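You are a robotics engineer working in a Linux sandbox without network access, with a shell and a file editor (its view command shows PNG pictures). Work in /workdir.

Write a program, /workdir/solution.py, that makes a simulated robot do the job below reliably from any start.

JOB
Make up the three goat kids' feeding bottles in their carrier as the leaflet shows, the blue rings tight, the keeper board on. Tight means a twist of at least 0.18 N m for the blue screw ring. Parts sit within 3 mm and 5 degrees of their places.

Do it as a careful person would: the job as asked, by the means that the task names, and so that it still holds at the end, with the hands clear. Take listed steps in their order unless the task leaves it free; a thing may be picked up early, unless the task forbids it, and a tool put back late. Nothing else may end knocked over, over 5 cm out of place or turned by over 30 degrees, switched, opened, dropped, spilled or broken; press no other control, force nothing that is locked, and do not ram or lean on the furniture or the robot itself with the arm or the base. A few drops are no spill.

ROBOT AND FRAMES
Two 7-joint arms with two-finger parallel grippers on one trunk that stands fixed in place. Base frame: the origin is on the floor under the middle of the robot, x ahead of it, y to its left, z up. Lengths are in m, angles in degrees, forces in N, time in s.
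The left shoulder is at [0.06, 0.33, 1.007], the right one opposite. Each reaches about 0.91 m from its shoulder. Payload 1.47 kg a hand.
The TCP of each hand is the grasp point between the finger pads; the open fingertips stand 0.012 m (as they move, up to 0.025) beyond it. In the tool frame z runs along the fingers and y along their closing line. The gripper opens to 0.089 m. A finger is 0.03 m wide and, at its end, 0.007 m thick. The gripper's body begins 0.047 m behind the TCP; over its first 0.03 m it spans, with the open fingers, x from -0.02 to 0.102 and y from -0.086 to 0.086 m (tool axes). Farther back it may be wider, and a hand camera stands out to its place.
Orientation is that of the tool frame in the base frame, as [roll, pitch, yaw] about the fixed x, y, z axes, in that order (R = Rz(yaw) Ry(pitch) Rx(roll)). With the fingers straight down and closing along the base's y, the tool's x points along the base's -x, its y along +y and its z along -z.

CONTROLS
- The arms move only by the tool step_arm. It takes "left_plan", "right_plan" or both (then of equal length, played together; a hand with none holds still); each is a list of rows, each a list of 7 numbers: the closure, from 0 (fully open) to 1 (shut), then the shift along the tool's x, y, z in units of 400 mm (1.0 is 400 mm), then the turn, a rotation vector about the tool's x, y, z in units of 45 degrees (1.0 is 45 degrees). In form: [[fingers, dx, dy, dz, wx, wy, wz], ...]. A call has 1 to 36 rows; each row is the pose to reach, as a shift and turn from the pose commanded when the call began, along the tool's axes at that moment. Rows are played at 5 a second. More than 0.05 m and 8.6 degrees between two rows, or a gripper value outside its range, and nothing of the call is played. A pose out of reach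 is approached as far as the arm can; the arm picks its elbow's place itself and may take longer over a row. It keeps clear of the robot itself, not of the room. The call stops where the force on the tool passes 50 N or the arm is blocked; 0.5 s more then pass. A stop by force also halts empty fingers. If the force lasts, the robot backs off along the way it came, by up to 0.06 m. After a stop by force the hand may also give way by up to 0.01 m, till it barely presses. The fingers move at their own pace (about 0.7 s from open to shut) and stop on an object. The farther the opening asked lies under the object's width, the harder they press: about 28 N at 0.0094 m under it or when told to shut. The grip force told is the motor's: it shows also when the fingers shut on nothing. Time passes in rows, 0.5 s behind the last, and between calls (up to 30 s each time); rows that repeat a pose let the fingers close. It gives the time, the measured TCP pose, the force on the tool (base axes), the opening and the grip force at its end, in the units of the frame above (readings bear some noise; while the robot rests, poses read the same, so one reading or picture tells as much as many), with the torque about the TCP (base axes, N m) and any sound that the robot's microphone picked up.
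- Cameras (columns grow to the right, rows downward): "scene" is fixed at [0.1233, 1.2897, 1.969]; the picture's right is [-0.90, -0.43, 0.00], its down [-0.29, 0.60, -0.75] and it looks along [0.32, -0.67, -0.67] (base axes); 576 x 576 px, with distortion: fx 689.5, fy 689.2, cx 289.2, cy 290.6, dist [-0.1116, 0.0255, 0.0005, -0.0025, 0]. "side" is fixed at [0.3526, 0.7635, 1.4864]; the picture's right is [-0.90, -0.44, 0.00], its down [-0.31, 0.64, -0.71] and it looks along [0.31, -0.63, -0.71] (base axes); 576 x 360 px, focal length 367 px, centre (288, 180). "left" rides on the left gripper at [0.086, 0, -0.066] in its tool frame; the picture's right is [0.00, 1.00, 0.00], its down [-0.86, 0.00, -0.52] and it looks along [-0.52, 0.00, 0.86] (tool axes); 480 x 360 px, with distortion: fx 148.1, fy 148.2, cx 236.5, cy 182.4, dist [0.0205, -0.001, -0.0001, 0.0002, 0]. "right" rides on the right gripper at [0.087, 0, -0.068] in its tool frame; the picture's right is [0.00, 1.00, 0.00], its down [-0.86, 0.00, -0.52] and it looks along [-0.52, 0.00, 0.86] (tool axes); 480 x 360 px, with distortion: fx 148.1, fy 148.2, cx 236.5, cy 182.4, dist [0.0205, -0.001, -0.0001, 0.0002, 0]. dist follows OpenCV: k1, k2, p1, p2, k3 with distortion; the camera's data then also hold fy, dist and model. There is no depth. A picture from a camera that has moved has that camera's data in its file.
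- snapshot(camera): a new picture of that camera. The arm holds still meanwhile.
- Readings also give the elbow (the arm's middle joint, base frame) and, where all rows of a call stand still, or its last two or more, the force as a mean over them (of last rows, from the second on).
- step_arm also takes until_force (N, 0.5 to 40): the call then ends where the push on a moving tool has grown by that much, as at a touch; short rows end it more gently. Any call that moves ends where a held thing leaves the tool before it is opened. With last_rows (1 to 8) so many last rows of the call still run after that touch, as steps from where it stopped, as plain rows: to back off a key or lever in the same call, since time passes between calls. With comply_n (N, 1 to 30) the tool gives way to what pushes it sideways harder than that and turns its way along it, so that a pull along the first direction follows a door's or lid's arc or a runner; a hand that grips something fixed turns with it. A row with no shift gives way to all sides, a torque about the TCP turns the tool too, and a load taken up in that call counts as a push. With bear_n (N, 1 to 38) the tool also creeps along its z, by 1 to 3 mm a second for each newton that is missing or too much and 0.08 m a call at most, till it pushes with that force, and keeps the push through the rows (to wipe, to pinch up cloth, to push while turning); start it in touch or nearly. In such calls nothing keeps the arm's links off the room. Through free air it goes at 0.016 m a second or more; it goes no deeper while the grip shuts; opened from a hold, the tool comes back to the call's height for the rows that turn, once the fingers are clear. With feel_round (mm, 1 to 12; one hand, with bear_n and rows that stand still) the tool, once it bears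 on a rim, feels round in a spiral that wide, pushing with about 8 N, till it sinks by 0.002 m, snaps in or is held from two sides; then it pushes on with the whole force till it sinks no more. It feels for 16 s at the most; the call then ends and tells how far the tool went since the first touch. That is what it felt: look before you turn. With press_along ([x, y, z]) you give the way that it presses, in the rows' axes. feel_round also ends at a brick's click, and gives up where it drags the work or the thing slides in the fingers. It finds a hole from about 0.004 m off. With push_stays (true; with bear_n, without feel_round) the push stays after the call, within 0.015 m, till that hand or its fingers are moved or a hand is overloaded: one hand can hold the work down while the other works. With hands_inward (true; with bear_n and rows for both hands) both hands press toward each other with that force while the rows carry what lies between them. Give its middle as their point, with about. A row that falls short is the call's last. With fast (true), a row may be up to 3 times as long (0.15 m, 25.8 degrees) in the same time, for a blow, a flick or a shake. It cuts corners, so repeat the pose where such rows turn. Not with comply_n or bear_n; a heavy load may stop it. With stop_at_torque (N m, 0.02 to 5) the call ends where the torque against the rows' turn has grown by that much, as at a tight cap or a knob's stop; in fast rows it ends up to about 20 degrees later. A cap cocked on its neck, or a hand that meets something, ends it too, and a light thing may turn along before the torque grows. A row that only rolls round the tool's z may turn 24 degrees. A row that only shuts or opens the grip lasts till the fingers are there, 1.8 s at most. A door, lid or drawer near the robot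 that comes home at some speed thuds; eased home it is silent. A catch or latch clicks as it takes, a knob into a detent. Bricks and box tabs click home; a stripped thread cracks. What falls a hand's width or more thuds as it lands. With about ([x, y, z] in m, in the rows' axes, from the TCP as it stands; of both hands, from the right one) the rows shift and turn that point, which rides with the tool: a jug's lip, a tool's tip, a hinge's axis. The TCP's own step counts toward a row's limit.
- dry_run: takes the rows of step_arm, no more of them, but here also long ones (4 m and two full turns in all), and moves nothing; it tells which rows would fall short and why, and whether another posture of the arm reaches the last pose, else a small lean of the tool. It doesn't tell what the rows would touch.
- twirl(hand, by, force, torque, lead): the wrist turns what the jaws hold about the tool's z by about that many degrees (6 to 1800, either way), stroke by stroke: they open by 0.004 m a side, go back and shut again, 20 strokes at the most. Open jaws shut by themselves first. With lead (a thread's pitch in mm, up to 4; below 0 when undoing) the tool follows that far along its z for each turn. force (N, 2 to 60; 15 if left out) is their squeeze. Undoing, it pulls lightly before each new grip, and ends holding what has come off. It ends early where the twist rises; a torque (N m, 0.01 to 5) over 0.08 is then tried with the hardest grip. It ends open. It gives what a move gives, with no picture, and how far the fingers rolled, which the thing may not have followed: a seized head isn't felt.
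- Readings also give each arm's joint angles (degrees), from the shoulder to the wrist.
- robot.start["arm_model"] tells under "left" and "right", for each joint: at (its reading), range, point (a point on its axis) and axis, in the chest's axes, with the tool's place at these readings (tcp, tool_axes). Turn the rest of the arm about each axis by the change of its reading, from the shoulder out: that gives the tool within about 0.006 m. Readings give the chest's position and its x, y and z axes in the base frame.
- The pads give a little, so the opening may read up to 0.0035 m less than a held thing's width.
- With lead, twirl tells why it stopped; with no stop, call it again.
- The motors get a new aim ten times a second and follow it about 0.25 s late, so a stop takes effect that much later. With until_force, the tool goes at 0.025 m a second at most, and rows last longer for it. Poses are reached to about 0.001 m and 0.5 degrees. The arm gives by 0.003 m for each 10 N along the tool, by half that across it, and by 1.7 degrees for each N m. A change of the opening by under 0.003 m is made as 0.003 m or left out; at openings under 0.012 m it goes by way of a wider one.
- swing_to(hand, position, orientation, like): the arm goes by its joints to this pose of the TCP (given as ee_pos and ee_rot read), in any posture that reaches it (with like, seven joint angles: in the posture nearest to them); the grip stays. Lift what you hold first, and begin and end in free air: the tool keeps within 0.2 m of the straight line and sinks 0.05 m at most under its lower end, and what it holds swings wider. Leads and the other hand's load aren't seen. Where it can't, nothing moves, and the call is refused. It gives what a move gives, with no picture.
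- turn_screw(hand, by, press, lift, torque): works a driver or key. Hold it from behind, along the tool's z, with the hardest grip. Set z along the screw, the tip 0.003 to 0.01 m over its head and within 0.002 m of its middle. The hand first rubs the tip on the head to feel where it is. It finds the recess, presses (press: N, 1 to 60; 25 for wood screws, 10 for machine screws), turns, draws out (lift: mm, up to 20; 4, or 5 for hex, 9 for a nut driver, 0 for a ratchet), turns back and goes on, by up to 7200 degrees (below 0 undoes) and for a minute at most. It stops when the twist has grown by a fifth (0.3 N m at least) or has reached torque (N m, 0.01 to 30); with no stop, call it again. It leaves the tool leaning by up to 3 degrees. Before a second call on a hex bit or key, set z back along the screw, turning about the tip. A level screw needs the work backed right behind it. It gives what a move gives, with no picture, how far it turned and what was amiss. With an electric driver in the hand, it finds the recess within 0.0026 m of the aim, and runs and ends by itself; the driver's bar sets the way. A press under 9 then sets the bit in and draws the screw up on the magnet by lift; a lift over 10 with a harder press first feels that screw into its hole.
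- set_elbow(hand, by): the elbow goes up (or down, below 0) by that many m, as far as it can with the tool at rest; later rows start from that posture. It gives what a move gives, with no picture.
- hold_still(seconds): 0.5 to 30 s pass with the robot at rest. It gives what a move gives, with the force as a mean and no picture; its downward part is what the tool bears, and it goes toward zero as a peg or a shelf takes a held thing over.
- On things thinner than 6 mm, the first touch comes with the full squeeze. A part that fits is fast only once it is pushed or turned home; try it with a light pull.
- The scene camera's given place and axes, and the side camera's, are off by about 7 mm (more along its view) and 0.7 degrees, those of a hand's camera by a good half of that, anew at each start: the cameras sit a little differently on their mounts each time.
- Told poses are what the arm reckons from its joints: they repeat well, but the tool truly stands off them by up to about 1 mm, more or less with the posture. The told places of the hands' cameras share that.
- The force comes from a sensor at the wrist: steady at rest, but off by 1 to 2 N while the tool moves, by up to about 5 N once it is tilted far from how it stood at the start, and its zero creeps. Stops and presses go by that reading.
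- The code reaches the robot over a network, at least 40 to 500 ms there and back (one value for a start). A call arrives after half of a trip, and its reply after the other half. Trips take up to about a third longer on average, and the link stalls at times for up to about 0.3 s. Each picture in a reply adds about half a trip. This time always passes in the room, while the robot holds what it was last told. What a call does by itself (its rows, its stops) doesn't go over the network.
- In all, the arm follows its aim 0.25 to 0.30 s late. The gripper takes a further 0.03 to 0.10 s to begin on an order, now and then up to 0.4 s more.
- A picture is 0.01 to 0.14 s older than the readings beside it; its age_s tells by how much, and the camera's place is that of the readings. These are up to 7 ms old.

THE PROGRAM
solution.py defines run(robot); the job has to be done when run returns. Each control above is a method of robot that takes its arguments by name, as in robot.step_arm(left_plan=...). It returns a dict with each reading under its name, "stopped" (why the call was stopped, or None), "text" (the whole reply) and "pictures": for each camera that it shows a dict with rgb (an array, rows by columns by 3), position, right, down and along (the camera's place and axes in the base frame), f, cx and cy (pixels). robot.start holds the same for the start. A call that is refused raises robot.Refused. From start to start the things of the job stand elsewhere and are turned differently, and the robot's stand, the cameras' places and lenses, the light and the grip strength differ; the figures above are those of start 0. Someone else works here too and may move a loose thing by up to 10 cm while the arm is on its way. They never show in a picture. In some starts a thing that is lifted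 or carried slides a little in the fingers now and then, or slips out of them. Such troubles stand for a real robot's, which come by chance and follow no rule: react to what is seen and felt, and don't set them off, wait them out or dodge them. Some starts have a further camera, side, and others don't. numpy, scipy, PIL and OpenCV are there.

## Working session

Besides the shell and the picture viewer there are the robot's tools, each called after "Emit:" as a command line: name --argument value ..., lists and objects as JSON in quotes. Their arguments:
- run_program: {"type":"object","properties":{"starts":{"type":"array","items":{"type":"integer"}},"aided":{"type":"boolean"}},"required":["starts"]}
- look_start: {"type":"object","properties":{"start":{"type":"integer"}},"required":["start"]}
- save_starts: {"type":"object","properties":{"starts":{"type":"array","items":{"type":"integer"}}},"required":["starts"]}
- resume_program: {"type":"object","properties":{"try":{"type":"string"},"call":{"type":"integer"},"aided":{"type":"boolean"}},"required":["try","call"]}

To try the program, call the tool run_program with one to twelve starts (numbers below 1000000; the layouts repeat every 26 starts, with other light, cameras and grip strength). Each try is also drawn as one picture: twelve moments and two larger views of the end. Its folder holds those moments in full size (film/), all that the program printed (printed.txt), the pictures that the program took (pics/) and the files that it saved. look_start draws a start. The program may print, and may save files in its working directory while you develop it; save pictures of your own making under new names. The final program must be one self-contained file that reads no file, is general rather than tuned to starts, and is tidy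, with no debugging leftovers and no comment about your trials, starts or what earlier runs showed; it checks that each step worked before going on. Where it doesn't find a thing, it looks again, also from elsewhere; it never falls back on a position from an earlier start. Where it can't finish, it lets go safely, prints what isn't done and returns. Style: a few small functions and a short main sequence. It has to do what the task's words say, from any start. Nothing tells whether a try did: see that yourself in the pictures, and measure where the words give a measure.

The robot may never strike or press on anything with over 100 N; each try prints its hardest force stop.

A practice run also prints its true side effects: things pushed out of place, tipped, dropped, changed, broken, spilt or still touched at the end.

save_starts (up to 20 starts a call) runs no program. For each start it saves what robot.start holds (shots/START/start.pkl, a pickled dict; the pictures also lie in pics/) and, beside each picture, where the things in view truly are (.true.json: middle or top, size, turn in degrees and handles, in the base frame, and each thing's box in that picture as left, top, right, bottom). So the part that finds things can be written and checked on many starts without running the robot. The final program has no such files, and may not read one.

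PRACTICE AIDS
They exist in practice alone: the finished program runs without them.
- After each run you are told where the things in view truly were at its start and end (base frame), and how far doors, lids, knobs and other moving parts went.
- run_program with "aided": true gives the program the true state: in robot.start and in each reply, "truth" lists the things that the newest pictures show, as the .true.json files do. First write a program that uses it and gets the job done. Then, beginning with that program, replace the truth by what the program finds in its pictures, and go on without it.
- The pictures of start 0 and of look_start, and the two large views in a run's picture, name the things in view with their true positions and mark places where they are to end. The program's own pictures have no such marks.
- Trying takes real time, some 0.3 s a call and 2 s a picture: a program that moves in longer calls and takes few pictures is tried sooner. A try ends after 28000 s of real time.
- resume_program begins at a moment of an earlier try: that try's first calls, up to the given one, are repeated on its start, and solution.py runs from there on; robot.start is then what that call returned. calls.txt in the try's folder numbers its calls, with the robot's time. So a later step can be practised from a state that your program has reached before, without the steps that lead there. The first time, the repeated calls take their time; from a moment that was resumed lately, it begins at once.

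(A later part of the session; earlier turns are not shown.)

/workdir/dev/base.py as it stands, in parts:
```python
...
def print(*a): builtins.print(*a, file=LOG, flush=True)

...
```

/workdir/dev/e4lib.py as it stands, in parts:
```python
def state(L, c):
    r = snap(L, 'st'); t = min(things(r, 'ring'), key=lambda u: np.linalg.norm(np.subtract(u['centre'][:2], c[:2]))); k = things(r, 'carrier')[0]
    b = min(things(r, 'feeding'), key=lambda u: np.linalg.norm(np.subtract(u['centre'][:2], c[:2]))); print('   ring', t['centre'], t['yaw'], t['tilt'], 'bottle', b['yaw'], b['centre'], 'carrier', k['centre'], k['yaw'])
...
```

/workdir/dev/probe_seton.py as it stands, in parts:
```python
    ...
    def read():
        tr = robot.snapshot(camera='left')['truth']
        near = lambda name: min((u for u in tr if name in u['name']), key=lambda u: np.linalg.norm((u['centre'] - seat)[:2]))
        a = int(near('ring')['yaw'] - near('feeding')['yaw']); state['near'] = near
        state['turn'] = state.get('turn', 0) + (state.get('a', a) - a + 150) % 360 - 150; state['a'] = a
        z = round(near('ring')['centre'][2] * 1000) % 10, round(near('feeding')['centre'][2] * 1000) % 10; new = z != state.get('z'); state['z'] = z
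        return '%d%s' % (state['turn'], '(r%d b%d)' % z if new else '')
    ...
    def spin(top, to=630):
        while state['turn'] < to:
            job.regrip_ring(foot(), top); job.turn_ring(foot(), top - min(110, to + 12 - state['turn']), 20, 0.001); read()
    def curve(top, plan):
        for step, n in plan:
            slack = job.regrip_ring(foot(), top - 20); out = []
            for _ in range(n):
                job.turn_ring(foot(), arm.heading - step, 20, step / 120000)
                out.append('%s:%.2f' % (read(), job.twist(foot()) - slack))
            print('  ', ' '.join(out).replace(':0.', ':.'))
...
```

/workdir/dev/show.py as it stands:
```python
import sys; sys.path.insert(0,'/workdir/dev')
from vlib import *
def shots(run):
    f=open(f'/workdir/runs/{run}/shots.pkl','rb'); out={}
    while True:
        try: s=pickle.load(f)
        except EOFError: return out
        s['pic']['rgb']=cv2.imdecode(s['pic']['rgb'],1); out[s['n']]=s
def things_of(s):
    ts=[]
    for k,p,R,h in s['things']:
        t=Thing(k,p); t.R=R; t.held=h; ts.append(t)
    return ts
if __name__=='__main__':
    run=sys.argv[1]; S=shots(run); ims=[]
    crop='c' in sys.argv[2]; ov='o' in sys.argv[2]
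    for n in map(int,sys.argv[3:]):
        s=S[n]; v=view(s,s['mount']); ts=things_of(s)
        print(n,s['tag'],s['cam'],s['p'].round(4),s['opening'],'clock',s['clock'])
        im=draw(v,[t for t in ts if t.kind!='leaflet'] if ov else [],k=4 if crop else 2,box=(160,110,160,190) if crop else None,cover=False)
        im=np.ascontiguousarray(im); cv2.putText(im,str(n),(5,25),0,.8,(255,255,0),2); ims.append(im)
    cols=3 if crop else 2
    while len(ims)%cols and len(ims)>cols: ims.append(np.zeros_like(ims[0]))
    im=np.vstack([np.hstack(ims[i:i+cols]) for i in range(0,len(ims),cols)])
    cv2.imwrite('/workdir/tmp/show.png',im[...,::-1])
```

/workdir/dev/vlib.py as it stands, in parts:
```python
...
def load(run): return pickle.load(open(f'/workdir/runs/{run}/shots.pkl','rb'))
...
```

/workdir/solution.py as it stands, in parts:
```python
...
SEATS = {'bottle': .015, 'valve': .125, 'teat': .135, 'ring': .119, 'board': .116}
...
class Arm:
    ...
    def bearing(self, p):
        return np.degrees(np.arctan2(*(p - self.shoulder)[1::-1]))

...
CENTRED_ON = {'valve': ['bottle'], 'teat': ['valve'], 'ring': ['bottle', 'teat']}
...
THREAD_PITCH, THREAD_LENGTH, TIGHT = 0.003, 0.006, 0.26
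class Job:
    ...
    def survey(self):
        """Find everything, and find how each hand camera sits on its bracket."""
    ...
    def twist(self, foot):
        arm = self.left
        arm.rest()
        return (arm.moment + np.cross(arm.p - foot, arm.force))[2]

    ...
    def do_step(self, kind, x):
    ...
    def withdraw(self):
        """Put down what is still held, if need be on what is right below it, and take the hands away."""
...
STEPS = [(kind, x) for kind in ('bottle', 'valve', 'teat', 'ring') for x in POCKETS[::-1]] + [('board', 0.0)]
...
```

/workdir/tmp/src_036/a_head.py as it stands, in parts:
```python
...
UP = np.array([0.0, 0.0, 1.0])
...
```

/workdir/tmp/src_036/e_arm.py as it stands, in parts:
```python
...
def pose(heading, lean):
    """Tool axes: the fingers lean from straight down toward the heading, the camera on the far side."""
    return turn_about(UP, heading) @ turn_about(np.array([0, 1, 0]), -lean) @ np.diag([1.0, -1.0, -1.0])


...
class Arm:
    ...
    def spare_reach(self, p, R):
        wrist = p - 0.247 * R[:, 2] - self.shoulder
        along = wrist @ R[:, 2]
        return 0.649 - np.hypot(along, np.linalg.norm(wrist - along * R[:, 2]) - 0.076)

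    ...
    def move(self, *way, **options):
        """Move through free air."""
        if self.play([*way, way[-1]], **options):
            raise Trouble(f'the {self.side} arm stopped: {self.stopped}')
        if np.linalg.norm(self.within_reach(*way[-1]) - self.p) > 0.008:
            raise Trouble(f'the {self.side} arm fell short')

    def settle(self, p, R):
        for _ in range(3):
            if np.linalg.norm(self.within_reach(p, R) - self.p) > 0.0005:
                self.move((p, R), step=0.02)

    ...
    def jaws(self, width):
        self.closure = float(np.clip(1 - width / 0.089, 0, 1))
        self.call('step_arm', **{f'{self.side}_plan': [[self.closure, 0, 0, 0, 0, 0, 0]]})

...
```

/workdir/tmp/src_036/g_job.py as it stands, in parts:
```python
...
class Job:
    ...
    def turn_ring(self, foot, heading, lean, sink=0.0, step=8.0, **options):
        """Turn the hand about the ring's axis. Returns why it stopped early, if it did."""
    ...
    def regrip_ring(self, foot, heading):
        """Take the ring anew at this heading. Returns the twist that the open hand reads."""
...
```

```bash
cd /workdir; cat dev/t30.py; python3 - <<'P'
import pickle
o=pickle.load(open('tmp/turns.pkl','rb'))
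for r in sorted(o,key=lambda r:-r[2])[:32]: print(r)
P
```

```text
import sys,re; sys.path.insert(0,'/workdir/dev')
from show import *
import collections
out=pickle.load(open('/workdir/tmp/turns.pkl','rb')); cache={}; groups=collections.defaultdict(list)
for run,aim,turn,rel,rounds,n,z,tw in out:
    S=cache.setdefault(run,None) or shots(run); cache={run:S}
    s=S[aim]; held=[t for t in s['things'] if t[3]][0]; spot=held[1]+.045*s['R'][:,0]
    near=lambda sh,k,c:min((u for u in sh['truth'] if k in u['name']),key=lambda u:np.linalg.norm((np.array(u['centre'])-c)[:2]),default=None)
    b=near(s,'feeding',spot); c=np.array(b['centre']); row=[]
    after=next((S[k] for k in range(aim+1,max(S)+1) if all((u:=near(S[k],w,c)) and np.linalg.norm((u['centre']-c)[:2])<.01 for w in ('rubber','valve','feeding'))),None)
    for sh in (s,after):
        if sh is None: row.append(None); continue
        b=near(sh,'feeding',c); t,v=near(sh,'rubber',c),near(sh,'valve',c)
        f=lambda u:u and (*np.round((np.array(u['centre'])-b['centre'])*1000).astype(int).tolist(),int(u['yaw']-b['yaw']))
        row.append((f(t),f(v)))
    g='far' if turn>=20 else 'mid' if turn>-7 else 'usual'
    groups[g].append((run[4:],turn,row))
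for g in ('far','mid'):
    for r in groups[g][:9]: print(g,*r)
for g,rs in groups.items():
    ok=[r[2] for r in rs if r[2][1] and all(r[2][0])]
    print(g,len(rs),'teat z',collections.Counter(r[0][0][2] for r in ok),'->',collections.Counter(r[1][0][2] for r in ok),'valve z',collections.Counter(r[0][1][2] for r in ok),'->',collections.Counter(r[1][1][2] for r in ok))
    print('   teat dragged',np.percentile([r[1][0][3]-r[0][0][3] for r in ok],[5,25,50,75,95]),'valve',np.percentile([r[1][1][3]-r[0][1][3] for r in ok],[5,25,50,75,95]))
('028_start54', 58, 34, 54, 1, 6, 0.87, 0.33)
('016_start3', 62, 29, 76, 4, 9, 0.87, 0.29)
('026_start37', 54, 29, 89, 5, 10, 0.87, 0.3)
('026_start40', 67, 28, 62, 2, 7, 0.87, 0.27)
('033_start115', 48, 27, 17, 4, 9, 0.87, 0.27)
('033_start117', 54, 26, 71, 2, 7, 0.87, 0.27)
('016_start6', 53, 21, 38, 2, 7, 0.87, 0.41)
('016_start24', 66, 11, 55, 2, 7, 0.87, 0.5)
('028_start60', 60, 10, 77, 3, 8, 0.87, 0.41)
('033_start116', 59, 8, 104, 1, 6, 0.87, 0.42)
('016_start12', 69, 5, 108, 1, 6, 0.87, 0.34)
('028_start57', 52, 5, 8, 1, 6, 0.87, 0.37)
('026_start37', 61, 4, 62, 1, 6, 0.87, 0.31)
('033_start108', 48, 4, 57, 1, 6, 0.87, 0.34)
('019_start10', 70, 3, 46, 1, 6, 0.87, 0.37)
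('019_start19', 58, 3, 44, 1, 6, 0.87, 0.28)
('016_start7', 53, 2, 61, 1, 6, 0.87, 0.39)
('019_start19', 64, 1, 110, 1, 6, 0.87, 0.43)
('016_start16', 73, 0, 100, 1, 6, 0.87, 0.21)
('026_start46', 63, 0, 94, 1, 6, 0.87, 0.32)
('026_start51', 67, -2, 62, 1, 6, 0.87, 0.29)
('028_start56', 68, -2, 81, 1, 6, 0.87, 0.42)
('033_start117', 60, -2, 86, 1, 6, 0.87, 0.37)
('019_start2', 50, -3, 54, 1, 6, 0.87, 0.39)
('033_start109', 58, -3, 125, 1, 6, 0.87, 0.48)
('033_start113', 54, -3, 136, 1, 6, 0.87, 0.33)
('016_start7', 62, -4, 175, 1, 6, 0.87, 0.4)
('026_start48', 60, -4, 119, 2, 7, 0.87, 0.35)
('028_start59', 62, -4, 194, 3, 8, 0.87, 0.38)
('026_start48', 48, -5, 57, 1, 7, 0.87, 0.31)
('033_start113', 48, -6, 34, 1, 6, 0.87, 0.33)
('016_start16', 66, -7, 58, 1, 6, 0.87, 0.23)
```

```bash
cd /workdir; python3 dev/t30.py 2>&1 | cut -c1-200; for x in "033_start115 48" "033_start117 54" "028_start54 58"; do set -- $x; echo == $x; awk "/ aim #$2 held ring/{f=1} f{print} /DONE.* ring/{if(f)exit}" runs/$1/log.txt | cut -c1-130 | head -70; done
```

```text
far start3 29 [((-1, -1, 85, 34), (0, 0, 62, 31)), ((0, 0, 85, 20), (0, 0, 62, 24))]
far start6 21 [((0, 2, 85, 2), (0, 1, 62, 18)), ((0, 1, 85, -1), (-1, 0, 62, 16))]
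far start37 29 [((0, 0, 85, 40), (0, -1, 62, 42)), ((0, -1, 85, 20), (0, 0, 62, 35))]
far start40 28 [((0, 1, 85, 33), (0, 0, 62, 8)), ((0, 0, 85, 27), (0, 1, 62, 8))]
far start54 34 [((1, 1, 85, 46), (0, 1, 62, 6)), ((0, 0, 85, 46), (1, 0, 62, 9))]
far start115 27 [((0, 0, 85, -5), (0, 0, 62, 34)), ((0, 0, 85, -21), (0, 0, 62, 33))]
far start117 26 [((0, 0, 85, 10), (0, 0, 62, 39)), ((0, 0, 85, 0), (0, 0, 62, 35))]
mid start12 5 [((-1, -2, 85, 9), (-1, -1, 62, 13)), ((-1, 0, 85, 8), (-1, 0, 62, 12))]
mid start16 0 [((1, 0, 85, 34), (0, 0, 62, 19)), ((1, 0, 85, 29), (0, 0, 62, 14))]
mid start24 11 [((0, 0, 85, 30), (-1, 0, 62, 32)), ((0, 0, 85, 29), (0, 0, 62, 32))]
mid start7 2 [((0, -1, 85, 27), (1, 0, 62, 33)), ((0, 0, 85, 14), (0, 0, 62, 25))]
mid start7 -4 [((0, 0, 85, 64), (0, 0, 62, 36)), ((0, 0, 85, 62), (0, -1, 62, 34))]
mid start10 3 [((-1, -1, 85, -6), (-1, 0, 62, 12)), ((0, -1, 85, -1), (0, -1, 62, 11))]
mid start19 3 [((0, 0, 85, 41), (0, 0, 62, 58)), ((-1, 0, 85, 39), (-1, 0, 62, 57))]
mid start19 1 [((0, 1, 85, 15), (0, 1, 62, 41)), ((1, 1, 85, 17), (1, 0, 62, 43))]
mid start2 -3 [((-1, -1, 85, -17), (0, -1, 62, 23)), ((0, 0, 85, -19), (0, 0, 62, 21))]
usual 109 teat z Counter({85: 109}) -> Counter({85: 109}) valve z Counter({62: 109}) -> Counter({62: 109})
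   teat dragged [-6.  -3.  -1.   0.   3.6] valve [-7. -3. -1.  1.  3.]
mid 24 teat z Counter({85: 24}) -> Counter({85: 24}) valve z Counter({62: 24}) -> Counter({62: 24})
   teat dragged [-6.7  -2.25 -1.    1.    5.  ] valve [-7.55 -3.   -1.    0.    5.4 ]
far 7 teat z Counter({85: 7}) -> Counter({85: 7}) valve z Counter({62: 7}) -> Counter({62: 7})
   teat dragged [-18.8 -15.  -10.   -4.5  -0.9] valve [-7.  -5.5 -2.  -0.5  2.1]
== 033_start115 48
 392.8  aim #48 held ring e[0.3 -0.7 0.6] tilt0/0 s0.97/644 | target bottle e[-0.1 -0.2 0.0] tilt0/0 y-7.0 s-1.00/-1 | MISS [-0.4 
 405.8   lower ring short 6.1 lat [0.3 -0.4] f [-0.7 -0.4  0.6] stop True q[-22,41,48,94,-25,36,-19] call 221 
 416.2     twist -0.011 h51 f [-0.2  0.3 -1.3] z 0.9013 open 0.0504
 431.2     twist -0.001 h51 f [-0.1  0.3 -0.8] z 0.8995 open 0.0508
 444.4     twist -0.011 h51 f [ 0.   0.4 -1. ] z 0.8993 open 0.0504
 460.5     twist -0.032 h51 f [-0.6  0.1 -1.3] z 0.8976 open 0.0504
 475.4     twist -0.011 h51 f [-0.3  0.1 -1.2] z 0.8971 open 0.0508
 489.1     twist -0.011 h51 f [-0.3  0.4 -1.1] z 0.8972 open 0.0504
 495.2     twist -0.011 h-1 f [-0.6  0.2 -0.8] z 0.8969 open 0.0432
 497.6     twist -0.000 h-3 f [-0.3  0.1 -0.8] z 0.8969 open 0.0432
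 500.0     twist 0.112 h-5 f [-0.3 -0.8 -0.6] z 0.8969 open 0.0436
 502.4     twist 0.140 h-7 f [-0.8 -0.1 -1.2] z 0.8968 open 0.0436
 504.9     twist 0.149 h-9 f [-1.   0.3 -0.9] z 0.8968 open 0.0436
 507.3     twist 0.171 h-10 f [-0.4 -0.2 -0.8] z 0.8968 open 0.0436
 509.7     twist 0.210 h-12 f [-0.7  0.1 -0.8] z 0.8968 open 0.0436
 516.6     twist -0.031 h51 f [-0.5  0.2 -1.2] z 0.8968 open 0.0512
 521.1     twist -0.094 h51 f [-0.8  0.9 -0.9] z 0.8967 open 0.0436
 523.5     twist -0.031 h49 f [-0.3  0.4 -1. ] z 0.8967 open 0.0436
 525.9     twist -0.010 h47 f [-0.4 -0.1 -1.3] z 0.8967 open 0.0436
 528.3     twist 0.150 h45 f [ 0.1  0.2 -1. ] z 0.8967 open 0.0436
 530.7     twist 0.191 h43 f [ 0.2 -0.1 -0.9] z 0.8967 open 0.0436
 533.1     twist 0.149 h41 f [ 0.1  0.3 -1.1] z 0.8968 open 0.0436
 535.6     twist 0.160 h39 f [ 0.1  0.  -1. ] z 0.8970 open 0.0436
 543.3     twist -0.021 h51 f [-0.1  0.4 -0.9] z 0.8970 open 0.0516
 548.0     twist -0.135 h49 f [-1.9  0.2 -1.4] z 0.8969 open 0.0436
 550.5     twist -0.031 h47 f [-0.2  0.4 -1.4] z 0.8969 open 0.0436
 552.9     twist -0.012 h45 f [-0.6  0.4 -0.9] z 0.8969 open 0.0436
 555.2     twist 0.198 h44 f [-1.6 -0.9 -1.1] z 0.8969 open 0.0436
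 557.6     twist 0.208 h42 f [-0.8  0.  -0.9] z 0.8971 open 0.0436
 560.1     twist 0.218 h39 f [-1.   0.  -1.2] z 0.8970 open 0.0436
 562.5     twist 0.229 h38 f [-0.2  0.4 -1.1] z 0.8970 open 0.0436
 566.2     twist -0.021 h50 f [-0.2  0.3 -1.2] z 0.8973 open 0.0512
 570.6     twist -0.135 h48 f [-1.3  0.5 -1. ] z 0.8972 open 0.0432
 573.0     twist -0.023 h47 f [-0.5  0.4 -1.3] z 0.8972 open 0.0432
 575.4     twist -0.011 h45 f [-0.2  0.3 -1.2] z 0.8973 open 0.0432
 577.8     twist 0.197 h43 f [-0.9  0.5 -1.2] z 0.8973 open 0.0432
 580.2     twist 0.228 h41 f [ 0.   1.  -1.1] z 0.8972 open 0.0432
 582.6     twist 0.267 h39 f [ 0.   1.  -1.4] z 0.8972 open 0.0436
 582.6   screwed twist 0.29
 585.4 DONE #48 ring call 339
== 033_start117 54
 517.8  aim #54 held ring e[-0.4 -0.2 0.0] tilt0/0 s0.99/546 | target bottle e[-0.5 0.4 0.0] tilt0/0 y0.0 s-1.00/-1 | MISS [-0.1 0
 527.3   lower ring short 6.5 lat [0.7 0.2] f [ 0.5 -0.4  0.5] stop True q[-21,34,43,98,-36,39,22] call 304 
 535.5     twist 0.000 h55 f [ 0.  -0.2 -0.3] z 0.9010 open 0.0504
 549.4     twist -0.010 h55 f [-0.1 -0.3  0.3] z 0.9004 open 0.0515
 563.2     twist -0.010 h55 f [-0.1 -0.3  0.1] z 0.8992 open 0.0508
 577.3     twist 0.012 h56 f [ 0.3 -0.6  0.1] z 0.8974 open 0.0504
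 589.9     twist 0.011 h55 f [ 0.4 -0.2  0.1] z 0.8973 open 0.0504
 603.6     twist -0.020 h55 f [0.  0.  0.2] z 0.8970 open 0.0508
 609.2     twist -0.009 h-1 f [ 0.4 -0.1 -0.1] z 0.8963 open 0.0432
 611.4     twist 0.089 h-3 f [ 0.3  0.3 -0.2] z 0.8963 open 0.0432
 613.5     twist 0.121 h-5 f [ 0.1 -0.2 -0.3] z 0.8962 open 0.0432
 615.7     twist 0.111 h-6 f [ 0.2 -0.2 -0.4] z 0.8962 open 0.0432
 617.8     twist 0.142 h-8 f [ 0.3 -0.7  0. ] z 0.8963 open 0.0432
 620.0     twist 0.171 h-11 f [ 0.4 -0.3 -0.1] z 0.8962 open 0.0432
 622.1     twist 0.171 h-12 f [ 0.4 -0.4 -0.2] z 0.8962 open 0.0432
 629.7     twist -0.020 h55 f [-0.1 -0.2  0.1] z 0.8969 open 0.0504
 633.6     twist -0.031 h53 f [-0.1  0.4  0.1] z 0.8970 open 0.0432
 635.7     twist -0.009 h51 f [ 0.  -0.3 -0.1] z 0.8970 open 0.0432
 637.9     twist -0.001 h49 f [-0.2  0.   0.4] z 0.8974 open 0.0432
 640.2     twist 0.188 h48 f [-0.6  0.6 -0.1] z 0.8971 open 0.0432
 642.3     twist 0.231 h46 f [ 0.4 -0.2 -0.3] z 0.8970 open 0.0432
 644.4     twist 0.268 h44 f [-0.2  1.   0.1] z 0.8970 open 0.0432
 644.4   screwed twist 0.29
 646.9 DONE #54 ring call 385
== 028_start54 58
 550.5  aim #58 held ring e[0.0 -0.1 0.9] tilt0/0 s0.93/402 | target bottle e[-0.1 1.0 0.0] tilt0/0 y0.0 s-1.00/-1 | MISS [-0.1 1.
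 560.5   lower ring short 6.3 lat [0.5 0.2] f [ 0.3 -0.1  0.5] stop True q[-21,37,42,94,-36,41,21] call 313 
 567.7     twist -0.000 h57 f [-0.1  0.  -0.1] z 0.9013 open 0.0504
 582.0     twist -0.011 h57 f [-0.2  0.2  0. ] z 0.9004 open 0.0508
 594.2     twist -0.011 h57 f [-0.3  0.2  0.2] z 0.8989 open 0.0504
 608.3     twist -0.011 h57 f [-0.2  0.1  0. ] z 0.8975 open 0.0515
 620.6     twist -0.011 h57 f [-0.3  0.2  0.1] z 0.8971 open 0.0508
 634.6     twist -0.021 h57 f [-0.3  0.3  0. ] z 0.8973 open 0.0504
 640.5     twist -0.031 h-17 f [0.2 0.2 0.4] z 0.8970 open 0.0437
 642.8     twist -0.022 h-19 f [0.1 0.6 0.3] z 0.8971 open 0.0437
 645.0     twist -0.012 h-21 f [-0.2  0.6  0.2] z 0.8971 open 0.0437
 647.2     twist 0.328 h-23 f [-0.2  0.6  0.2] z 0.8970 open 0.0437
 647.2   screwed twist 0.35
 649.8 DONE #58 ring call 365
```

```bash
cd /workdir; sed -n 298,312p runs/033_start117/calls.txt | cut -c1-150; echo; sed -n 218,228p runs/036_start200/calls.txt | cut -c1-150; echo; sed -n 216,226p runs/033_start115/calls.txt | cut -c1-150; cat dev/probe_bare.py; cat dev/probe_curve.py
```

```text
298 514.2 s step_arm
299 517.8 s step_arm
300 518.0 s snapshot
301 519.7 s step_arm
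302 522.7 s step_arm
303 523.8 s step_arm
304 527.3 s step_arm
305 528.9 s step_arm
306 530.1 s step_arm
307 532.1 s step_arm
308 533.2 s step_arm
309 534.3 s step_arm
310 535.5 s hold_still
311 537.2 s step_arm
312 541.4 s step_arm

218 367.1 s step_arm
219 370.4 s step_arm
220 370.5 s snapshot
221 372.6 s step_arm
222 375.5 s step_arm
223 376.5 s step_arm
224 380.2 s step_arm
225 381.7 s step_arm
226 382.8 s step_arm
227 384.8 s step_arm
228 385.9 s step_arm

216 395.0 s step_arm
217 398.0 s step_arm
218 399.3 s step_arm
219 400.6 s step_arm
220 401.8 s step_arm
221 405.8 s step_arm
222 407.4 s step_arm
223 408.7 s step_arm
224 411.1 s step_arm
225 412.4 s step_arm
226 413.6 s step_arm


CENTRED_ON['ring'] = ['bottle']
_screw = Job.screw
def screw(job, seat):
    arm, robot = job.left, job.left.robot; foot = seat + UP * .002
    def angle():
        tr = robot.snapshot(camera='left')['truth']
        near = lambda name: min((u for u in tr if name in u['name']), key=lambda u: np.linalg.norm((u['centre'] - foot)[:2]))
        return int(near('ring')['yaw'] - near('feeding')['yaw']), near('ring')['centre'][2]
    a0, z0 = angle(); turn = lambda: (a0 - angle()[0] + 180) % 360 + 540
    _screw(job, seat); h0 = arm.heading
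    print('first z', z0, 'end z', angle()[1], 'turned', turn())
    for way, n, h in ((2, 10, h0), (-3, 12, h0 + 20), (-3, 8, h0 + 20)):
        slack = job.regrip_ring(foot, h); out = []
        for _ in range(n):
            job.turn_ring(foot, arm.heading + way, 20)
            out.append('%s:%.2f' % (turn(), job.twist(foot) - slack))
        print(way, ' '.join(out))
Job.screw = screw
def run(robot):
    job = Job(robot); job.survey()
    for step in (('bottle', .084), ('ring', .084)): job.fit_part(*step)
    job.withdraw()


def screw(job, seat):
    arm, robot = job.left, job.left.robot; state = {}
    def read():
        tr = robot.snapshot(camera='left')['truth']
        near = lambda name: min((u for u in tr if name in u['name']), key=lambda u: np.linalg.norm((u['centre'] - seat)[:2]))
        a = int(near('ring')['yaw'] - near('feeding')['yaw'])
        state['turn'] = state.get('turn', 0) + (state.get('a', a) - a + 90) % 360 - 90; state['a'] = a
        z = round(near('ring')['centre'][2] * 1000) % 10; new = z != state.get('z'); state['z'] = z
        return '%d%s' % (state['turn'], '(z%d)' % z if new else '')
    out = [read(), 'short %.1f' % (1000 * (arm.p[2] + (arm.R @ arm.held_p)[2] - seat[2]))]
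    top = arm.bearing(seat) + 55
    for _ in range(3):
        job.turn_ring(seat, arm.heading - 10, arm.lean, 0.00033); out.append(read() + ' f%.1f' % arm.force[2])
    foot = lambda: seat + UP * max(0.002, THREAD_LENGTH - THREAD_PITCH * state['turn'] / 360)
    while state['turn'] < 630:
        job.regrip_ring(foot(), top); out.append('|' + read())
        job.turn_ring(foot(), top - min(110, 642 - state['turn']), 20, 0.001); out.append(read())
    print(' '.join(out))
    for step, n in ((5, 11), (3, 12), (3, 12), (6, 6)):
        slack = job.regrip_ring(foot(), top - 20); out = []
        for _ in range(n):
            job.turn_ring(foot(), arm.heading - step, 20)
            out.append('%s:%.2f' % (read(), job.twist(foot()) - slack))
        print('  ', ' '.join(out).replace(':0.', ':.'), arm.force)
Job.screw = screw
def run(robot):
    job = Job(robot); job.survey()
    for step in STEPS[:3] + [('valve', .084), ('teat', .084), ('ring', .084)]: job.do_step(*step)
    CENTRED_ON['ring'] = ['bottle']
    job.do_step('ring', 0.0)
    job.withdraw()
```

```bash
cd /workdir; cat > tmp/v.txt <<'E'
job.turn_ring(seat, arm.heading - 30, arm.lean, 0.001); print(read(), arm.force)
    job.regrip_ring(foot(), top - 60); print(read())
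    arm.move((arm.p + UP * .002, arm.R)); out = [read()]
    for _ in range(12):
        job.turn_ring(foot() + UP * .002, arm.heading + 5, 20); out.append(read())
    print(' '.join(out))
E
dev/mkv
```

```text
(no output)
```

Emit:
resume_program --try "033_start117" --call 304 --aided true

```text
start 117: the program ran to its end; ended at 556 s after 38 calls; force stops 0; side effects: pw teat ring is still touched; picture: runs/047_start117/film.png
truly, at the start (base frame, m): wooden bottle carrier middle [0.7, 0.16, 0.807], turned -89.0 degrees; square feeding bottle middle [0.585, 0.379, 0.799], turned -93.0 degrees; yellow flow valve middle [0.603, -0.048, 0.751], turned -87.0 degrees; red rubber teat middle [0.665, -0.061, 0.764], turned -101.0 degrees; square feeding bottle middle [0.587, 0.49, 0.799], turned -113.0 degrees; yellow flow valve middle [0.548, -0.124, 0.751], turned -78.0 degrees; red rubber teat middle [0.658, -0.123, 0.764], turned -65.0 degrees; square feeding bottle middle [0.685, 0.464, 0.799], turned -60.0 degrees; yellow flow valve middle [0.559, -0.193, 0.751], turned -72.0 degrees; red rubber teat middle [0.685, -0.2, 0.764], turned -113.0 degrees; dark keeper board middle [0.602, 0.147, 0.746], turned -89.0 degrees; blue screw ring middle [0.771, -0.101, 0.751], turned -24.0 degrees; blue screw ring middle [0.845, -0.029, 0.751], turned -9.0 degrees; blue screw ring middle [0.809, -0.235, 0.751], turned -12.0 degrees
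truly, at the end (base frame, m): wooden bottle carrier middle [0.7, 0.16, 0.807], turned -89.0 degrees; square feeding bottle middle [0.7, 0.16, 0.814], turned -89.0 degrees; yellow flow valve middle [0.7, 0.076, 0.876], turned -79.0 degrees; red rubber teat middle [0.7, 0.16, 0.899], turned -83.0 degrees; square feeding bottle middle [0.698, 0.243, 0.814], turned -89.0 degrees; yellow flow valve middle [0.7, 0.16, 0.876], turned -48.0 degrees; red rubber teat middle [0.7, 0.076, 0.899], turned -51.0 degrees; square feeding bottle middle [0.701, 0.076, 0.814], turned -92.0 degrees; yellow flow valve middle [0.698, 0.243, 0.876], turned -33.0 degrees; red rubber teat middle [0.698, 0.244, 0.899], turned -80.0 degrees; dark keeper board middle [0.602, 0.147, 0.746], turned -89.0 degrees; blue screw ring middle [0.701, 0.076, 0.87], turned -46.0 degrees; blue screw ring middle [0.7, 0.16, 0.878], turned 37.0 degrees; blue screw ring middle [0.809, -0.235, 0.751], turned -12.0 degrees; bottle leaflet middle [0.903, 0.284, 0.873], turned -91.0 degrees
0(r6 b4) 96 [('feeding', [0.7, 0.161, 0.814], 0), ('teat', [0.7, 0.161, 0.899], 0), ('ring', [0.7, 0.161, 0.876], 0)]
29 [ 0.1 -1.1  2.4]
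28
28(r7 b6) 27(r8 b6) 21 16 11 6(r7 b6) 2(r8 b6) -3(r8 b4) -8 -13 -18 -24 -30
```

```bash
cd /workdir; cat > tmp/v.txt <<'E'
job.turn_ring(seat, arm.heading - 30, arm.lean, 0.001); print(read(), arm.force)
    spin(top, 665); print(read())
    curve(top, ((4, 12), (3, 12), (3, 8)))
    print([(k, state['near'](k)['centre'], state['near'](k)['yaw'], state['near'](k)['tilt']) for k in ('feeding', 'valve', 'rubber', 'ring')])
E
dev/mkv
```

```text
(no output)
```

Emit:
resume_program --try "033_start117" --call 304 --aided true

```text
start 117: the program ran to its end; ended at 714 s after 170 calls; force stops 0; side effects: pw teat ring is still touched; picture: runs/048_start117/film.png
truly, at the start (base frame, m): wooden bottle carrier middle [0.7, 0.16, 0.807], turned -89.0 degrees; square feeding bottle middle [0.585, 0.379, 0.799], turned -93.0 degrees; yellow flow valve middle [0.603, -0.048, 0.751], turned -87.0 degrees; red rubber teat middle [0.665, -0.061, 0.764], turned -101.0 degrees; square feeding bottle middle [0.587, 0.49, 0.799], turned -113.0 degrees; yellow flow valve middle [0.548, -0.124, 0.751], turned -78.0 degrees; red rubber teat middle [0.658, -0.123, 0.764], turned -65.0 degrees; square feeding bottle middle [0.685, 0.464, 0.799], turned -60.0 degrees; yellow flow valve middle [0.559, -0.193, 0.751], turned -72.0 degrees; red rubber teat middle [0.685, -0.2, 0.764], turned -113.0 degrees; dark keeper board middle [0.602, 0.147, 0.746], turned -89.0 degrees; blue screw ring middle [0.771, -0.101, 0.751], turned -24.0 degrees; blue screw ring middle [0.845, -0.029, 0.751], turned -9.0 degrees; blue screw ring middle [0.809, -0.235, 0.751], turned -12.0 degrees
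truly, at the end (base frame, m): wooden bottle carrier middle [0.699, 0.16, 0.807], turned -90.0 degrees; square feeding bottle middle [0.699, 0.16, 0.814], turned -93.0 degrees; red rubber teat middle [0.698, 0.16, 0.899], turned -93.0 degrees; square feeding bottle middle [0.698, 0.244, 0.814], turned -90.0 degrees; red rubber teat middle [0.698, 0.076, 0.899], turned -51.0 degrees; square feeding bottle middle [0.699, 0.076, 0.814], turned -92.0 degrees; yellow flow valve middle [0.698, 0.244, 0.876], turned -34.0 degrees; red rubber teat middle [0.698, 0.245, 0.899], turned -81.0 degrees; dark keeper board middle [0.602, 0.147, 0.746], turned -89.0 degrees; blue screw ring middle [0.699, 0.076, 0.87], turned -46.0 degrees; blue screw ring middle [0.699, 0.161, 0.87], turned 7.0 degrees; blue screw ring middle [0.809, -0.235, 0.751], turned -12.0 degrees; bottle leaflet middle [0.903, 0.284, 0.873], turned -91.0 degrees
0(r6 b4) 96 [('feeding', [0.7, 0.161, 0.814], 0), ('teat', [0.7, 0.161, 0.899], 0), ('ring', [0.7, 0.161, 0.876], 0)]
29 [ 0.2 -1.7  2.4]
677
   680(r1 b5):.01 684:.02 690(r0 b4):.03 694:.03 697:.03 700:.05 704:.06 707:.15 708:.27 708:.22 709:.25 710:.30
   710:.35 710:.34 711:.32 711:.27 711:.25 712:.27 712:.37 713:.37 713:.31 713:.28 713:.35 714:.37
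   714:.36 714:.40 715:.46 715:.40 715:.31 716:.30 716:.33 716:.40
[('feeding', [0.699, 0.16, 0.814], -93.0, 0), ('valve', [0.698, 0.244, 0.876], -34.0, 0), ('rubber', [0.698, 0.161, 0.899], -93.0, 0), ('ring', [0.699, 0.161, 0.87], 7.0, 0)]
```

```bash
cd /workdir
cat > dev/probe_parts.py <<'E'


def screw(job, seat):
    arm, robot = job.left, job.left.robot; state = {}
    def read():
        tr = robot.snapshot(camera='left')['truth']
        near = lambda name: min((u for u in tr if name in u['name']), key=lambda u: np.linalg.norm((u['centre'] - seat)[:2]))
        a = int(near('ring')['yaw'] - near('feeding')['yaw'])
        state['turn'] = state.get('turn', 0) + (state.get('a', a) - a + 90) % 360 - 90; state['a'] = a
        return '%d' % state['turn']
    out = [read(), 'short %.2f' % (1000 * (arm.p[2] + (arm.R @ arm.held_p)[2] - seat[2]))]
    top = arm.bearing(seat) + 55
    if FIRST[0]: job.turn_ring(seat, arm.heading - 30, arm.lean, 0.001); out.append(read())
    foot = lambda: seat + UP * max(0.002, THREAD_LENGTH - THREAD_PITCH * state['turn'] / 360)
    while state['turn'] < 665:
        job.regrip_ring(foot(), top); read()
        job.turn_ring(foot(), top - min(110, 677 - state['turn']), 20, 0.001); out.append(read())
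    print(' '.join(out))
    for step, n in ((4, 12), (4, 12)):
        slack = job.regrip_ring(foot(), top - 20); out = []; stuck = 0
        for _ in range(n):
            job.turn_ring(foot(), arm.heading - step, 20); t = job.twist(foot()) - slack
            out.append('%s:%.2f' % (read(), t)); stuck += t > .29
            if stuck > 2: break
        print('  ', ' '.join(out).replace(':0.', ':.'))
        if stuck > 2: break
Job.screw = screw
FIRST = [True]
def run(robot):
    job = Job(robot); job.survey()
    CENTRED_ON['ring'] = CENTRED_ON['teat'] = ['bottle']; SEATS['teat'] -= .002
    for step in STEPS[:3] + [('valve', .084), ('teat', 0.0), ('ring', .084), ('ring', 0.0)]: job.do_step(*step)
    FIRST[0] = False
    job.do_step('ring', -.084)
    job.withdraw()
E
cat src/*.py dev/probe_parts.py > solution.py; python3 -m py_compile solution.py
```

```text
(no output)
```

Emit:
run_program --starts '[200]' --aided true

```text
start 200: the program ran to its end; ended at 770 s after 588 calls; force stops 0; side effects: none; picture: runs/049_start200/film.png
truly, at the start (base frame, m): wooden bottle carrier middle [0.718, 0.147, 0.807], turned -103.0 degrees; square feeding bottle middle [0.562, 0.378, 0.799], turned -98.0 degrees; yellow flow valve middle [0.568, -0.041, 0.751], turned -77.0 degrees; red rubber teat middle [0.648, -0.066, 0.764], turned -111.0 degrees; square feeding bottle middle [0.641, 0.533, 0.799], turned -71.0 degrees; yellow flow valve middle [0.58, -0.131, 0.751], turned -93.0 degrees; red rubber teat middle [0.678, -0.133, 0.764], turned -97.0 degrees; square feeding bottle middle [0.713, 0.391, 0.799], turned -75.0 degrees; yellow flow valve middle [0.641, -0.262, 0.751], turned -86.0 degrees; red rubber teat middle [0.725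, -0.25, 0.764], turned -89.0 degrees; dark keeper board middle [0.571, 0.168, 0.746], turned -80.0 degrees; blue screw ring middle [0.761, -0.082, 0.751], turned -5.0 degrees; blue screw ring middle [0.84, -0.138, 0.751], turned 8.0 degrees; blue screw ring middle [0.855, -0.214, 0.751], turned -2.0 degrees
truly, at the end (base frame, m): wooden bottle carrier middle [0.721, 0.146, 0.807], turned -105.0 degrees; square feeding bottle middle [0.7, 0.065, 0.814], turned -107.0 degrees; yellow flow valve middle [0.568, -0.041, 0.751], turned -77.0 degrees; red rubber teat middle [0.721, 0.147, 0.897], turned -95.0 degrees; square feeding bottle middle [0.721, 0.147, 0.814], turned -107.0 degrees; yellow flow valve middle [0.7, 0.065, 0.876], turned -80.0 degrees; red rubber teat middle [0.678, -0.133, 0.764], turned -97.0 degrees; square feeding bottle middle [0.742, 0.228, 0.814], turned -107.0 degrees; yellow flow valve middle [0.641, -0.262, 0.751], turned -86.0 degrees; red rubber teat middle [0.725, -0.25, 0.764], turned -89.0 degrees; dark keeper board middle [0.571, 0.168, 0.746], turned -80.0 degrees; blue screw ring middle [0.7, 0.065, 0.87], turned -51.0 degrees; blue screw ring middle [0.721, 0.147, 0.869], turned -20.0 degrees; blue screw ring middle [0.742, 0.228, 0.87], turned 69.0 degrees
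0 short 5.84 28 138 248 357 465 575 676
   680:.00 684:.02 688:.01 692:.01 696:.02 700:-0.02 704:-0.01 708:.01 712:-0.01 716:-0.01 720:-0.02 724:-0.01
   727:.01 730:.27 729:.34 730:.46 730:.35
0 short 6.25 28 138 246 355 464 572 676
   678:.02 682:.01 686:.04 690:.02 694:-0.01 698:.01 702:-0.00 706:.01 710:-0.00 714:-0.03 718:-0.00 722:-0.00
   724:.01 728:.02 732:-0.00 736:.02 740:.03 745:-0.00 748:.01 752:-0.01 756:-0.01 760:-0.00 764:-0.03 769:-0.02
0 short 6.05 109 217 329 438 547 657 675
   679:-0.01 683:.03 688:.02 692:-0.00 695:.04 700:.07 704:.13 707:.16 712:.18 714:.23 719:.18 720:.37
   720:.35 720:.29 720:.43
```

```bash
cd /workdir
awk '{print $1, $2, $4}' runs/049_start200/calls.txt | awk 'NR>330 && NR<520' | awk '{printf "%s%s ", (NR%12==1? "\n"$1":"$2" ":""), substr($3,1,2)}'; echo; ls runs/049_start200/pics | tail -80 | tr '\n' ' ' | cut -c1-1500
```

```text
331:488.7 st ho st sn st sn st st st st st ho 
343:504.2 st st ho sn st ho sn st ho sn st ho 
355:512.9 sn st ho sn st ho sn st ho sn st ho 
367:521.8 sn st ho sn st ho sn st ho sn st ho 
379:530.5 sn st st st st st ho st st ho sn st 
391:543.2 ho sn st ho sn st ho sn st ho sn st 
403:551.9 ho sn st ho sn st ho sn st ho sn st 
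415:560.7 ho sn st ho sn st ho sn st st st sw 
427:576.5 st sn st st sn st st st st st sn st 
439:594.4 st st st st st sw st sn st st sn st 
451:615.4 st st st st sn st st st st sn st st 
463:634.5 st st st ho st sn st sn st st st st 
475:649.5 st ho st sn st sn st st st ho st sn 
487:666.6 st sn st st st ho st sn st sn st st 
499:681.8 st st st ho st sn st sn st st st st 
511:697.0 st ho st sn st sn st st st 
455_left.json 455_left.png 459_left.json 459_left.png 462_left.json 462_left.png 465_left.json 465_left.png 471_right.json 471_right.png 474_right.json 474_right.png 480_right.json 480_right.png 490_left.json 490_left.png 493_left.json 493_left.png 499_left.json 499_left.png 505_left.json 505_left.png 513_left.json 513_left.png 515_left.json 515_left.png 523_left.json 523_left.png 525_left.json 525_left.png 532_left.json 532_left.png 534_left.json 534_left.png 540_left.json 540_left.png 542_left.json 542_left.png 550_left.json 550_left.png 552_left.json 552_left.png 561_left.json 561_left.png 563_left.json 563_left.png 571_left.json 571_left.png 573_left.json 573_left.png 582_left.json 582_left.png 585_left.json 585_left.png 588_left.json 588_left.png 591_left.json 591_left.png 594_left.json 594_left.png 598_left.json 598_left.png 601_left.json 601_left.png 604_left.json 604_left.png 607_left.json 607_left.png 610_left.json 610_left.png 613_left.json 613_left.png 616_left.json 616_left.png 626_left.json 626_left.png 629_left.json 629_left.png 632_left.json 632_left.png 
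```

```bash
cd /workdir; cat > tmp/v.txt <<'E'
state['turn'] = 769
    for _ in range(6):
        slack = job.regrip_ring(foot() - UP * .001, top); out = []; stuck = 0
        for _ in range(14):
            job.turn_ring(foot() - UP * .001, arm.heading - 7, 20); t = job.twist(foot()) - slack
            out.append('%s:%.2f' % (read(), t)); stuck += t > .27
            if stuck > 2: break
        print('  ', ' '.join(out).replace(':0.', ':.'))
        if stuck > 2: break
    print([(k, state['near'](k)['centre'], state['near'](k)['yaw'], state['near'](k)['tilt']) for k in ('feeding', 'rubber', 'ring')])
E
dev/mkv
```

```text
(no output)
```

Emit:
resume_program --try "049_start200" --call 422 --aided true

```text
start 200: the program ran to its end; ended at 668 s after 124 calls; force stops 0; side effects: pw teat ring is still touched; picture: runs/050_start200/film.png
truly, at the start (base frame, m): wooden bottle carrier middle [0.718, 0.147, 0.807], turned -103.0 degrees; square feeding bottle middle [0.562, 0.378, 0.799], turned -98.0 degrees; yellow flow valve middle [0.568, -0.041, 0.751], turned -77.0 degrees; red rubber teat middle [0.648, -0.066, 0.764], turned -111.0 degrees; square feeding bottle middle [0.641, 0.533, 0.799], turned -71.0 degrees; yellow flow valve middle [0.58, -0.131, 0.751], turned -93.0 degrees; red rubber teat middle [0.678, -0.133, 0.764], turned -97.0 degrees; square feeding bottle middle [0.713, 0.391, 0.799], turned -75.0 degrees; yellow flow valve middle [0.641, -0.262, 0.751], turned -86.0 degrees; red rubber teat middle [0.725, -0.25, 0.764], turned -89.0 degrees; dark keeper board middle [0.571, 0.168, 0.746], turned -80.0 degrees; blue screw ring middle [0.761, -0.082, 0.751], turned -5.0 degrees; blue screw ring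 middle [0.84, -0.138, 0.751], turned 8.0 degrees; blue screw ring middle [0.855, -0.214, 0.751], turned -2.0 degrees
truly, at the end (base frame, m): wooden bottle carrier middle [0.72, 0.147, 0.807], turned -105.0 degrees; square feeding bottle middle [0.698, 0.066, 0.814], turned -107.0 degrees; yellow flow valve middle [0.568, -0.041, 0.751], turned -77.0 degrees; red rubber teat middle [0.72, 0.147, 0.897], turned -98.0 degrees; square feeding bottle middle [0.72, 0.147, 0.814], turned -108.0 degrees; yellow flow valve middle [0.698, 0.066, 0.876], turned -80.0 degrees; red rubber teat middle [0.678, -0.133, 0.764], turned -97.0 degrees; square feeding bottle middle [0.741, 0.228, 0.814], turned -105.0 degrees; yellow flow valve middle [0.641, -0.262, 0.751], turned -86.0 degrees; red rubber teat middle [0.725, -0.25, 0.764], turned -89.0 degrees; dark keeper board middle [0.571, 0.168, 0.746], turned -80.0 degrees; blue screw ring middle [0.698, 0.066, 0.87], turned -51.0 degrees; blue screw ring middle [0.72, 0.147, 0.868], turned 138.0 degrees; blue screw ring middle [0.855, -0.214, 0.751], turned -2.0 degrees; bottle leaflet middle [0.978, 0.191, 0.873], turned -104.0 degrees
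0(r0 b4) 86 [('feeding', [0.72, 0.146, 0.814], 1), ('teat', [0.721, 0.146, 0.897], 1), ('ring', [0.72, 0.146, 0.87], 1)]
   775(r9 b4):-0.00 782:.01 789:-0.01 796:-0.01 803:-0.03 810:-0.00 817:-0.01 824:-0.01 831:-0.03 838:-0.02 845:-0.03 852:-0.05 859:-0.04 866:-0.03
   874:.02 881(r8 b4):.04 888:.04 894(r9 b4):.02 901(r8 b4):.02 909(r9 b5):.01 915:.00 923(r9 b4):.02 930(r9 b5):.00 936:.05 942:.25 943:.30 943:.21 943(r8 b4):.39
   944:.05 952:.03 959:.02 965:.19 969:.32 969:.29 969:.44
[('feeding', [0.72, 0.147, 0.814], -108.0, 0), ('rubber', [0.72, 0.147, 0.897], -98.0, 0), ('ring', [0.72, 0.147, 0.868], 138.0, 0)]
```

```bash
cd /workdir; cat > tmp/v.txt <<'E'
arm.jaws(.055); R = pose(arm.bearing(seat), 0); p = seat + UP * (.006 + .019); print('reach', arm.spare_reach(p, R))
    arm.move((arm.p + UP * .002, arm.R), (p, R)); arm.settle(p, R)
    for by, torque in ((900, .2), (60, .3), (60, .3), (60, .4)):
        r = robot.twirl(hand='left', by=by, torque=torque, lead=3, force=20); arm.read(r)
        print(by, torque, [l for l in r['text'].split('\n') if not l.startswith(('left', 'right', 'chest'))], read(), arm.p, r['left_joint angles'])
    print([(k, state['near'](k)['centre'], state['near'](k)['yaw'], state['near'](k)['tilt']) for k in ('feeding', 'rubber', 'ring')])
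E
dev/mkv
```

```text
(no output)
```

Emit:
resume_program --try "036_start200" --call 224 --aided true

```text
start 200: the program ran to its end; ended at 493 s after 15 calls; force stops 0; side effects: none; picture: runs/051_start200/film.png
truly, at the start (base frame, m): wooden bottle carrier middle [0.718, 0.147, 0.807], turned -103.0 degrees; square feeding bottle middle [0.562, 0.378, 0.799], turned -98.0 degrees; yellow flow valve middle [0.568, -0.041, 0.751], turned -77.0 degrees; red rubber teat middle [0.648, -0.066, 0.764], turned -111.0 degrees; square feeding bottle middle [0.641, 0.533, 0.799], turned -71.0 degrees; yellow flow valve middle [0.58, -0.131, 0.751], turned -93.0 degrees; red rubber teat middle [0.678, -0.133, 0.764], turned -97.0 degrees; square feeding bottle middle [0.713, 0.391, 0.799], turned -75.0 degrees; yellow flow valve middle [0.641, -0.262, 0.751], turned -86.0 degrees; red rubber teat middle [0.725, -0.25, 0.764], turned -89.0 degrees; dark keeper board middle [0.571, 0.168, 0.746], turned -80.0 degrees; blue screw ring middle [0.761, -0.082, 0.751], turned -5.0 degrees; blue screw ring middle [0.84, -0.138, 0.751], turned 8.0 degrees; blue screw ring middle [0.855, -0.214, 0.751], turned -2.0 degrees
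truly, at the end (base frame, m): wooden bottle carrier middle [0.715, 0.136, 0.807], turned -115.0 degrees; square feeding bottle middle [0.679, 0.06, 0.814], turned -115.0 degrees; yellow flow valve middle [0.714, 0.136, 0.876], turned -71.0 degrees; red rubber teat middle [0.68, 0.06, 0.899], turned -114.0 degrees; square feeding bottle middle [0.714, 0.136, 0.814], turned -115.0 degrees; yellow flow valve middle [0.68, 0.06, 0.876], turned -84.0 degrees; red rubber teat middle [0.714, 0.137, 0.899], turned -92.0 degrees; square feeding bottle middle [0.751, 0.212, 0.814], turned -116.0 degrees; yellow flow valve middle [0.751, 0.212, 0.876], turned -62.0 degrees; red rubber teat middle [0.751, 0.212, 0.899], turned -74.0 degrees; dark keeper board middle [0.571, 0.169, 0.746], turned -80.0 degrees; blue screw ring middle [0.679, 0.06, 0.87], turned -15.0 degrees; blue screw ring middle [0.84, -0.138, 0.751], turned 8.0 degrees; blue screw ring middle [0.855, -0.214, 0.751], turned -2.0 degrees; bottle leaflet middle [0.978, 0.191, 0.873], turned -104.0 degrees
0(r6 b4) 95 [('feeding', [0.699, 0.065, 0.814], 0), ('teat', [0.7, 0.065, 0.899], 0), ('ring', [0.7, 0.065, 0.876], 0)]
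reach 0.02086869950975312
900 0.2 ['clock: 455.1', 'fingers rolled: 712.0', 'strokes: 7', 'stopped: the twist at the wrist rose to the torque asked for'] -14(r0 b4) [0.6904 0.0585 0.8878] [17.7, 49.9, 9.9, 56.9, -7.0, 72.9, 5.2]
60 0.3 ['clock: 467.7', 'fingers rolled: 1.0', 'strokes: 2', 'stopped: the twist at the wrist rose to the torque asked for'] -9 [0.6901 0.0568 0.8881] [17.1, 50.2, 11.4, 56.6, -7.8, 73.3, -3.1]
60 0.3 ['clock: 480.1', 'fingers rolled: 2.0', 'strokes: 2', 'stopped: the twist at the wrist rose to the torque asked for'] -5 [0.6895 0.0554 0.8883] [16.6, 50.3, 12.4, 56.6, -8.6, 73.3, -9.7]
60 0.4 ['clock: 492.6', 'fingers rolled: 2.0', 'strokes: 2', 'stopped: the twist at the wrist rose to the torque asked for'] -5 [0.6888 0.0544 0.8886] [16.3, 50.5, 13.3, 56.3, -9.5, 73.6, -16.1]
[('feeding', [0.679, 0.06, 0.814], -115.0, 0), ('rubber', [0.68, 0.06, 0.899], -114.0, 0), ('ring', [0.679, 0.06, 0.87], -15.0, 0)]
```

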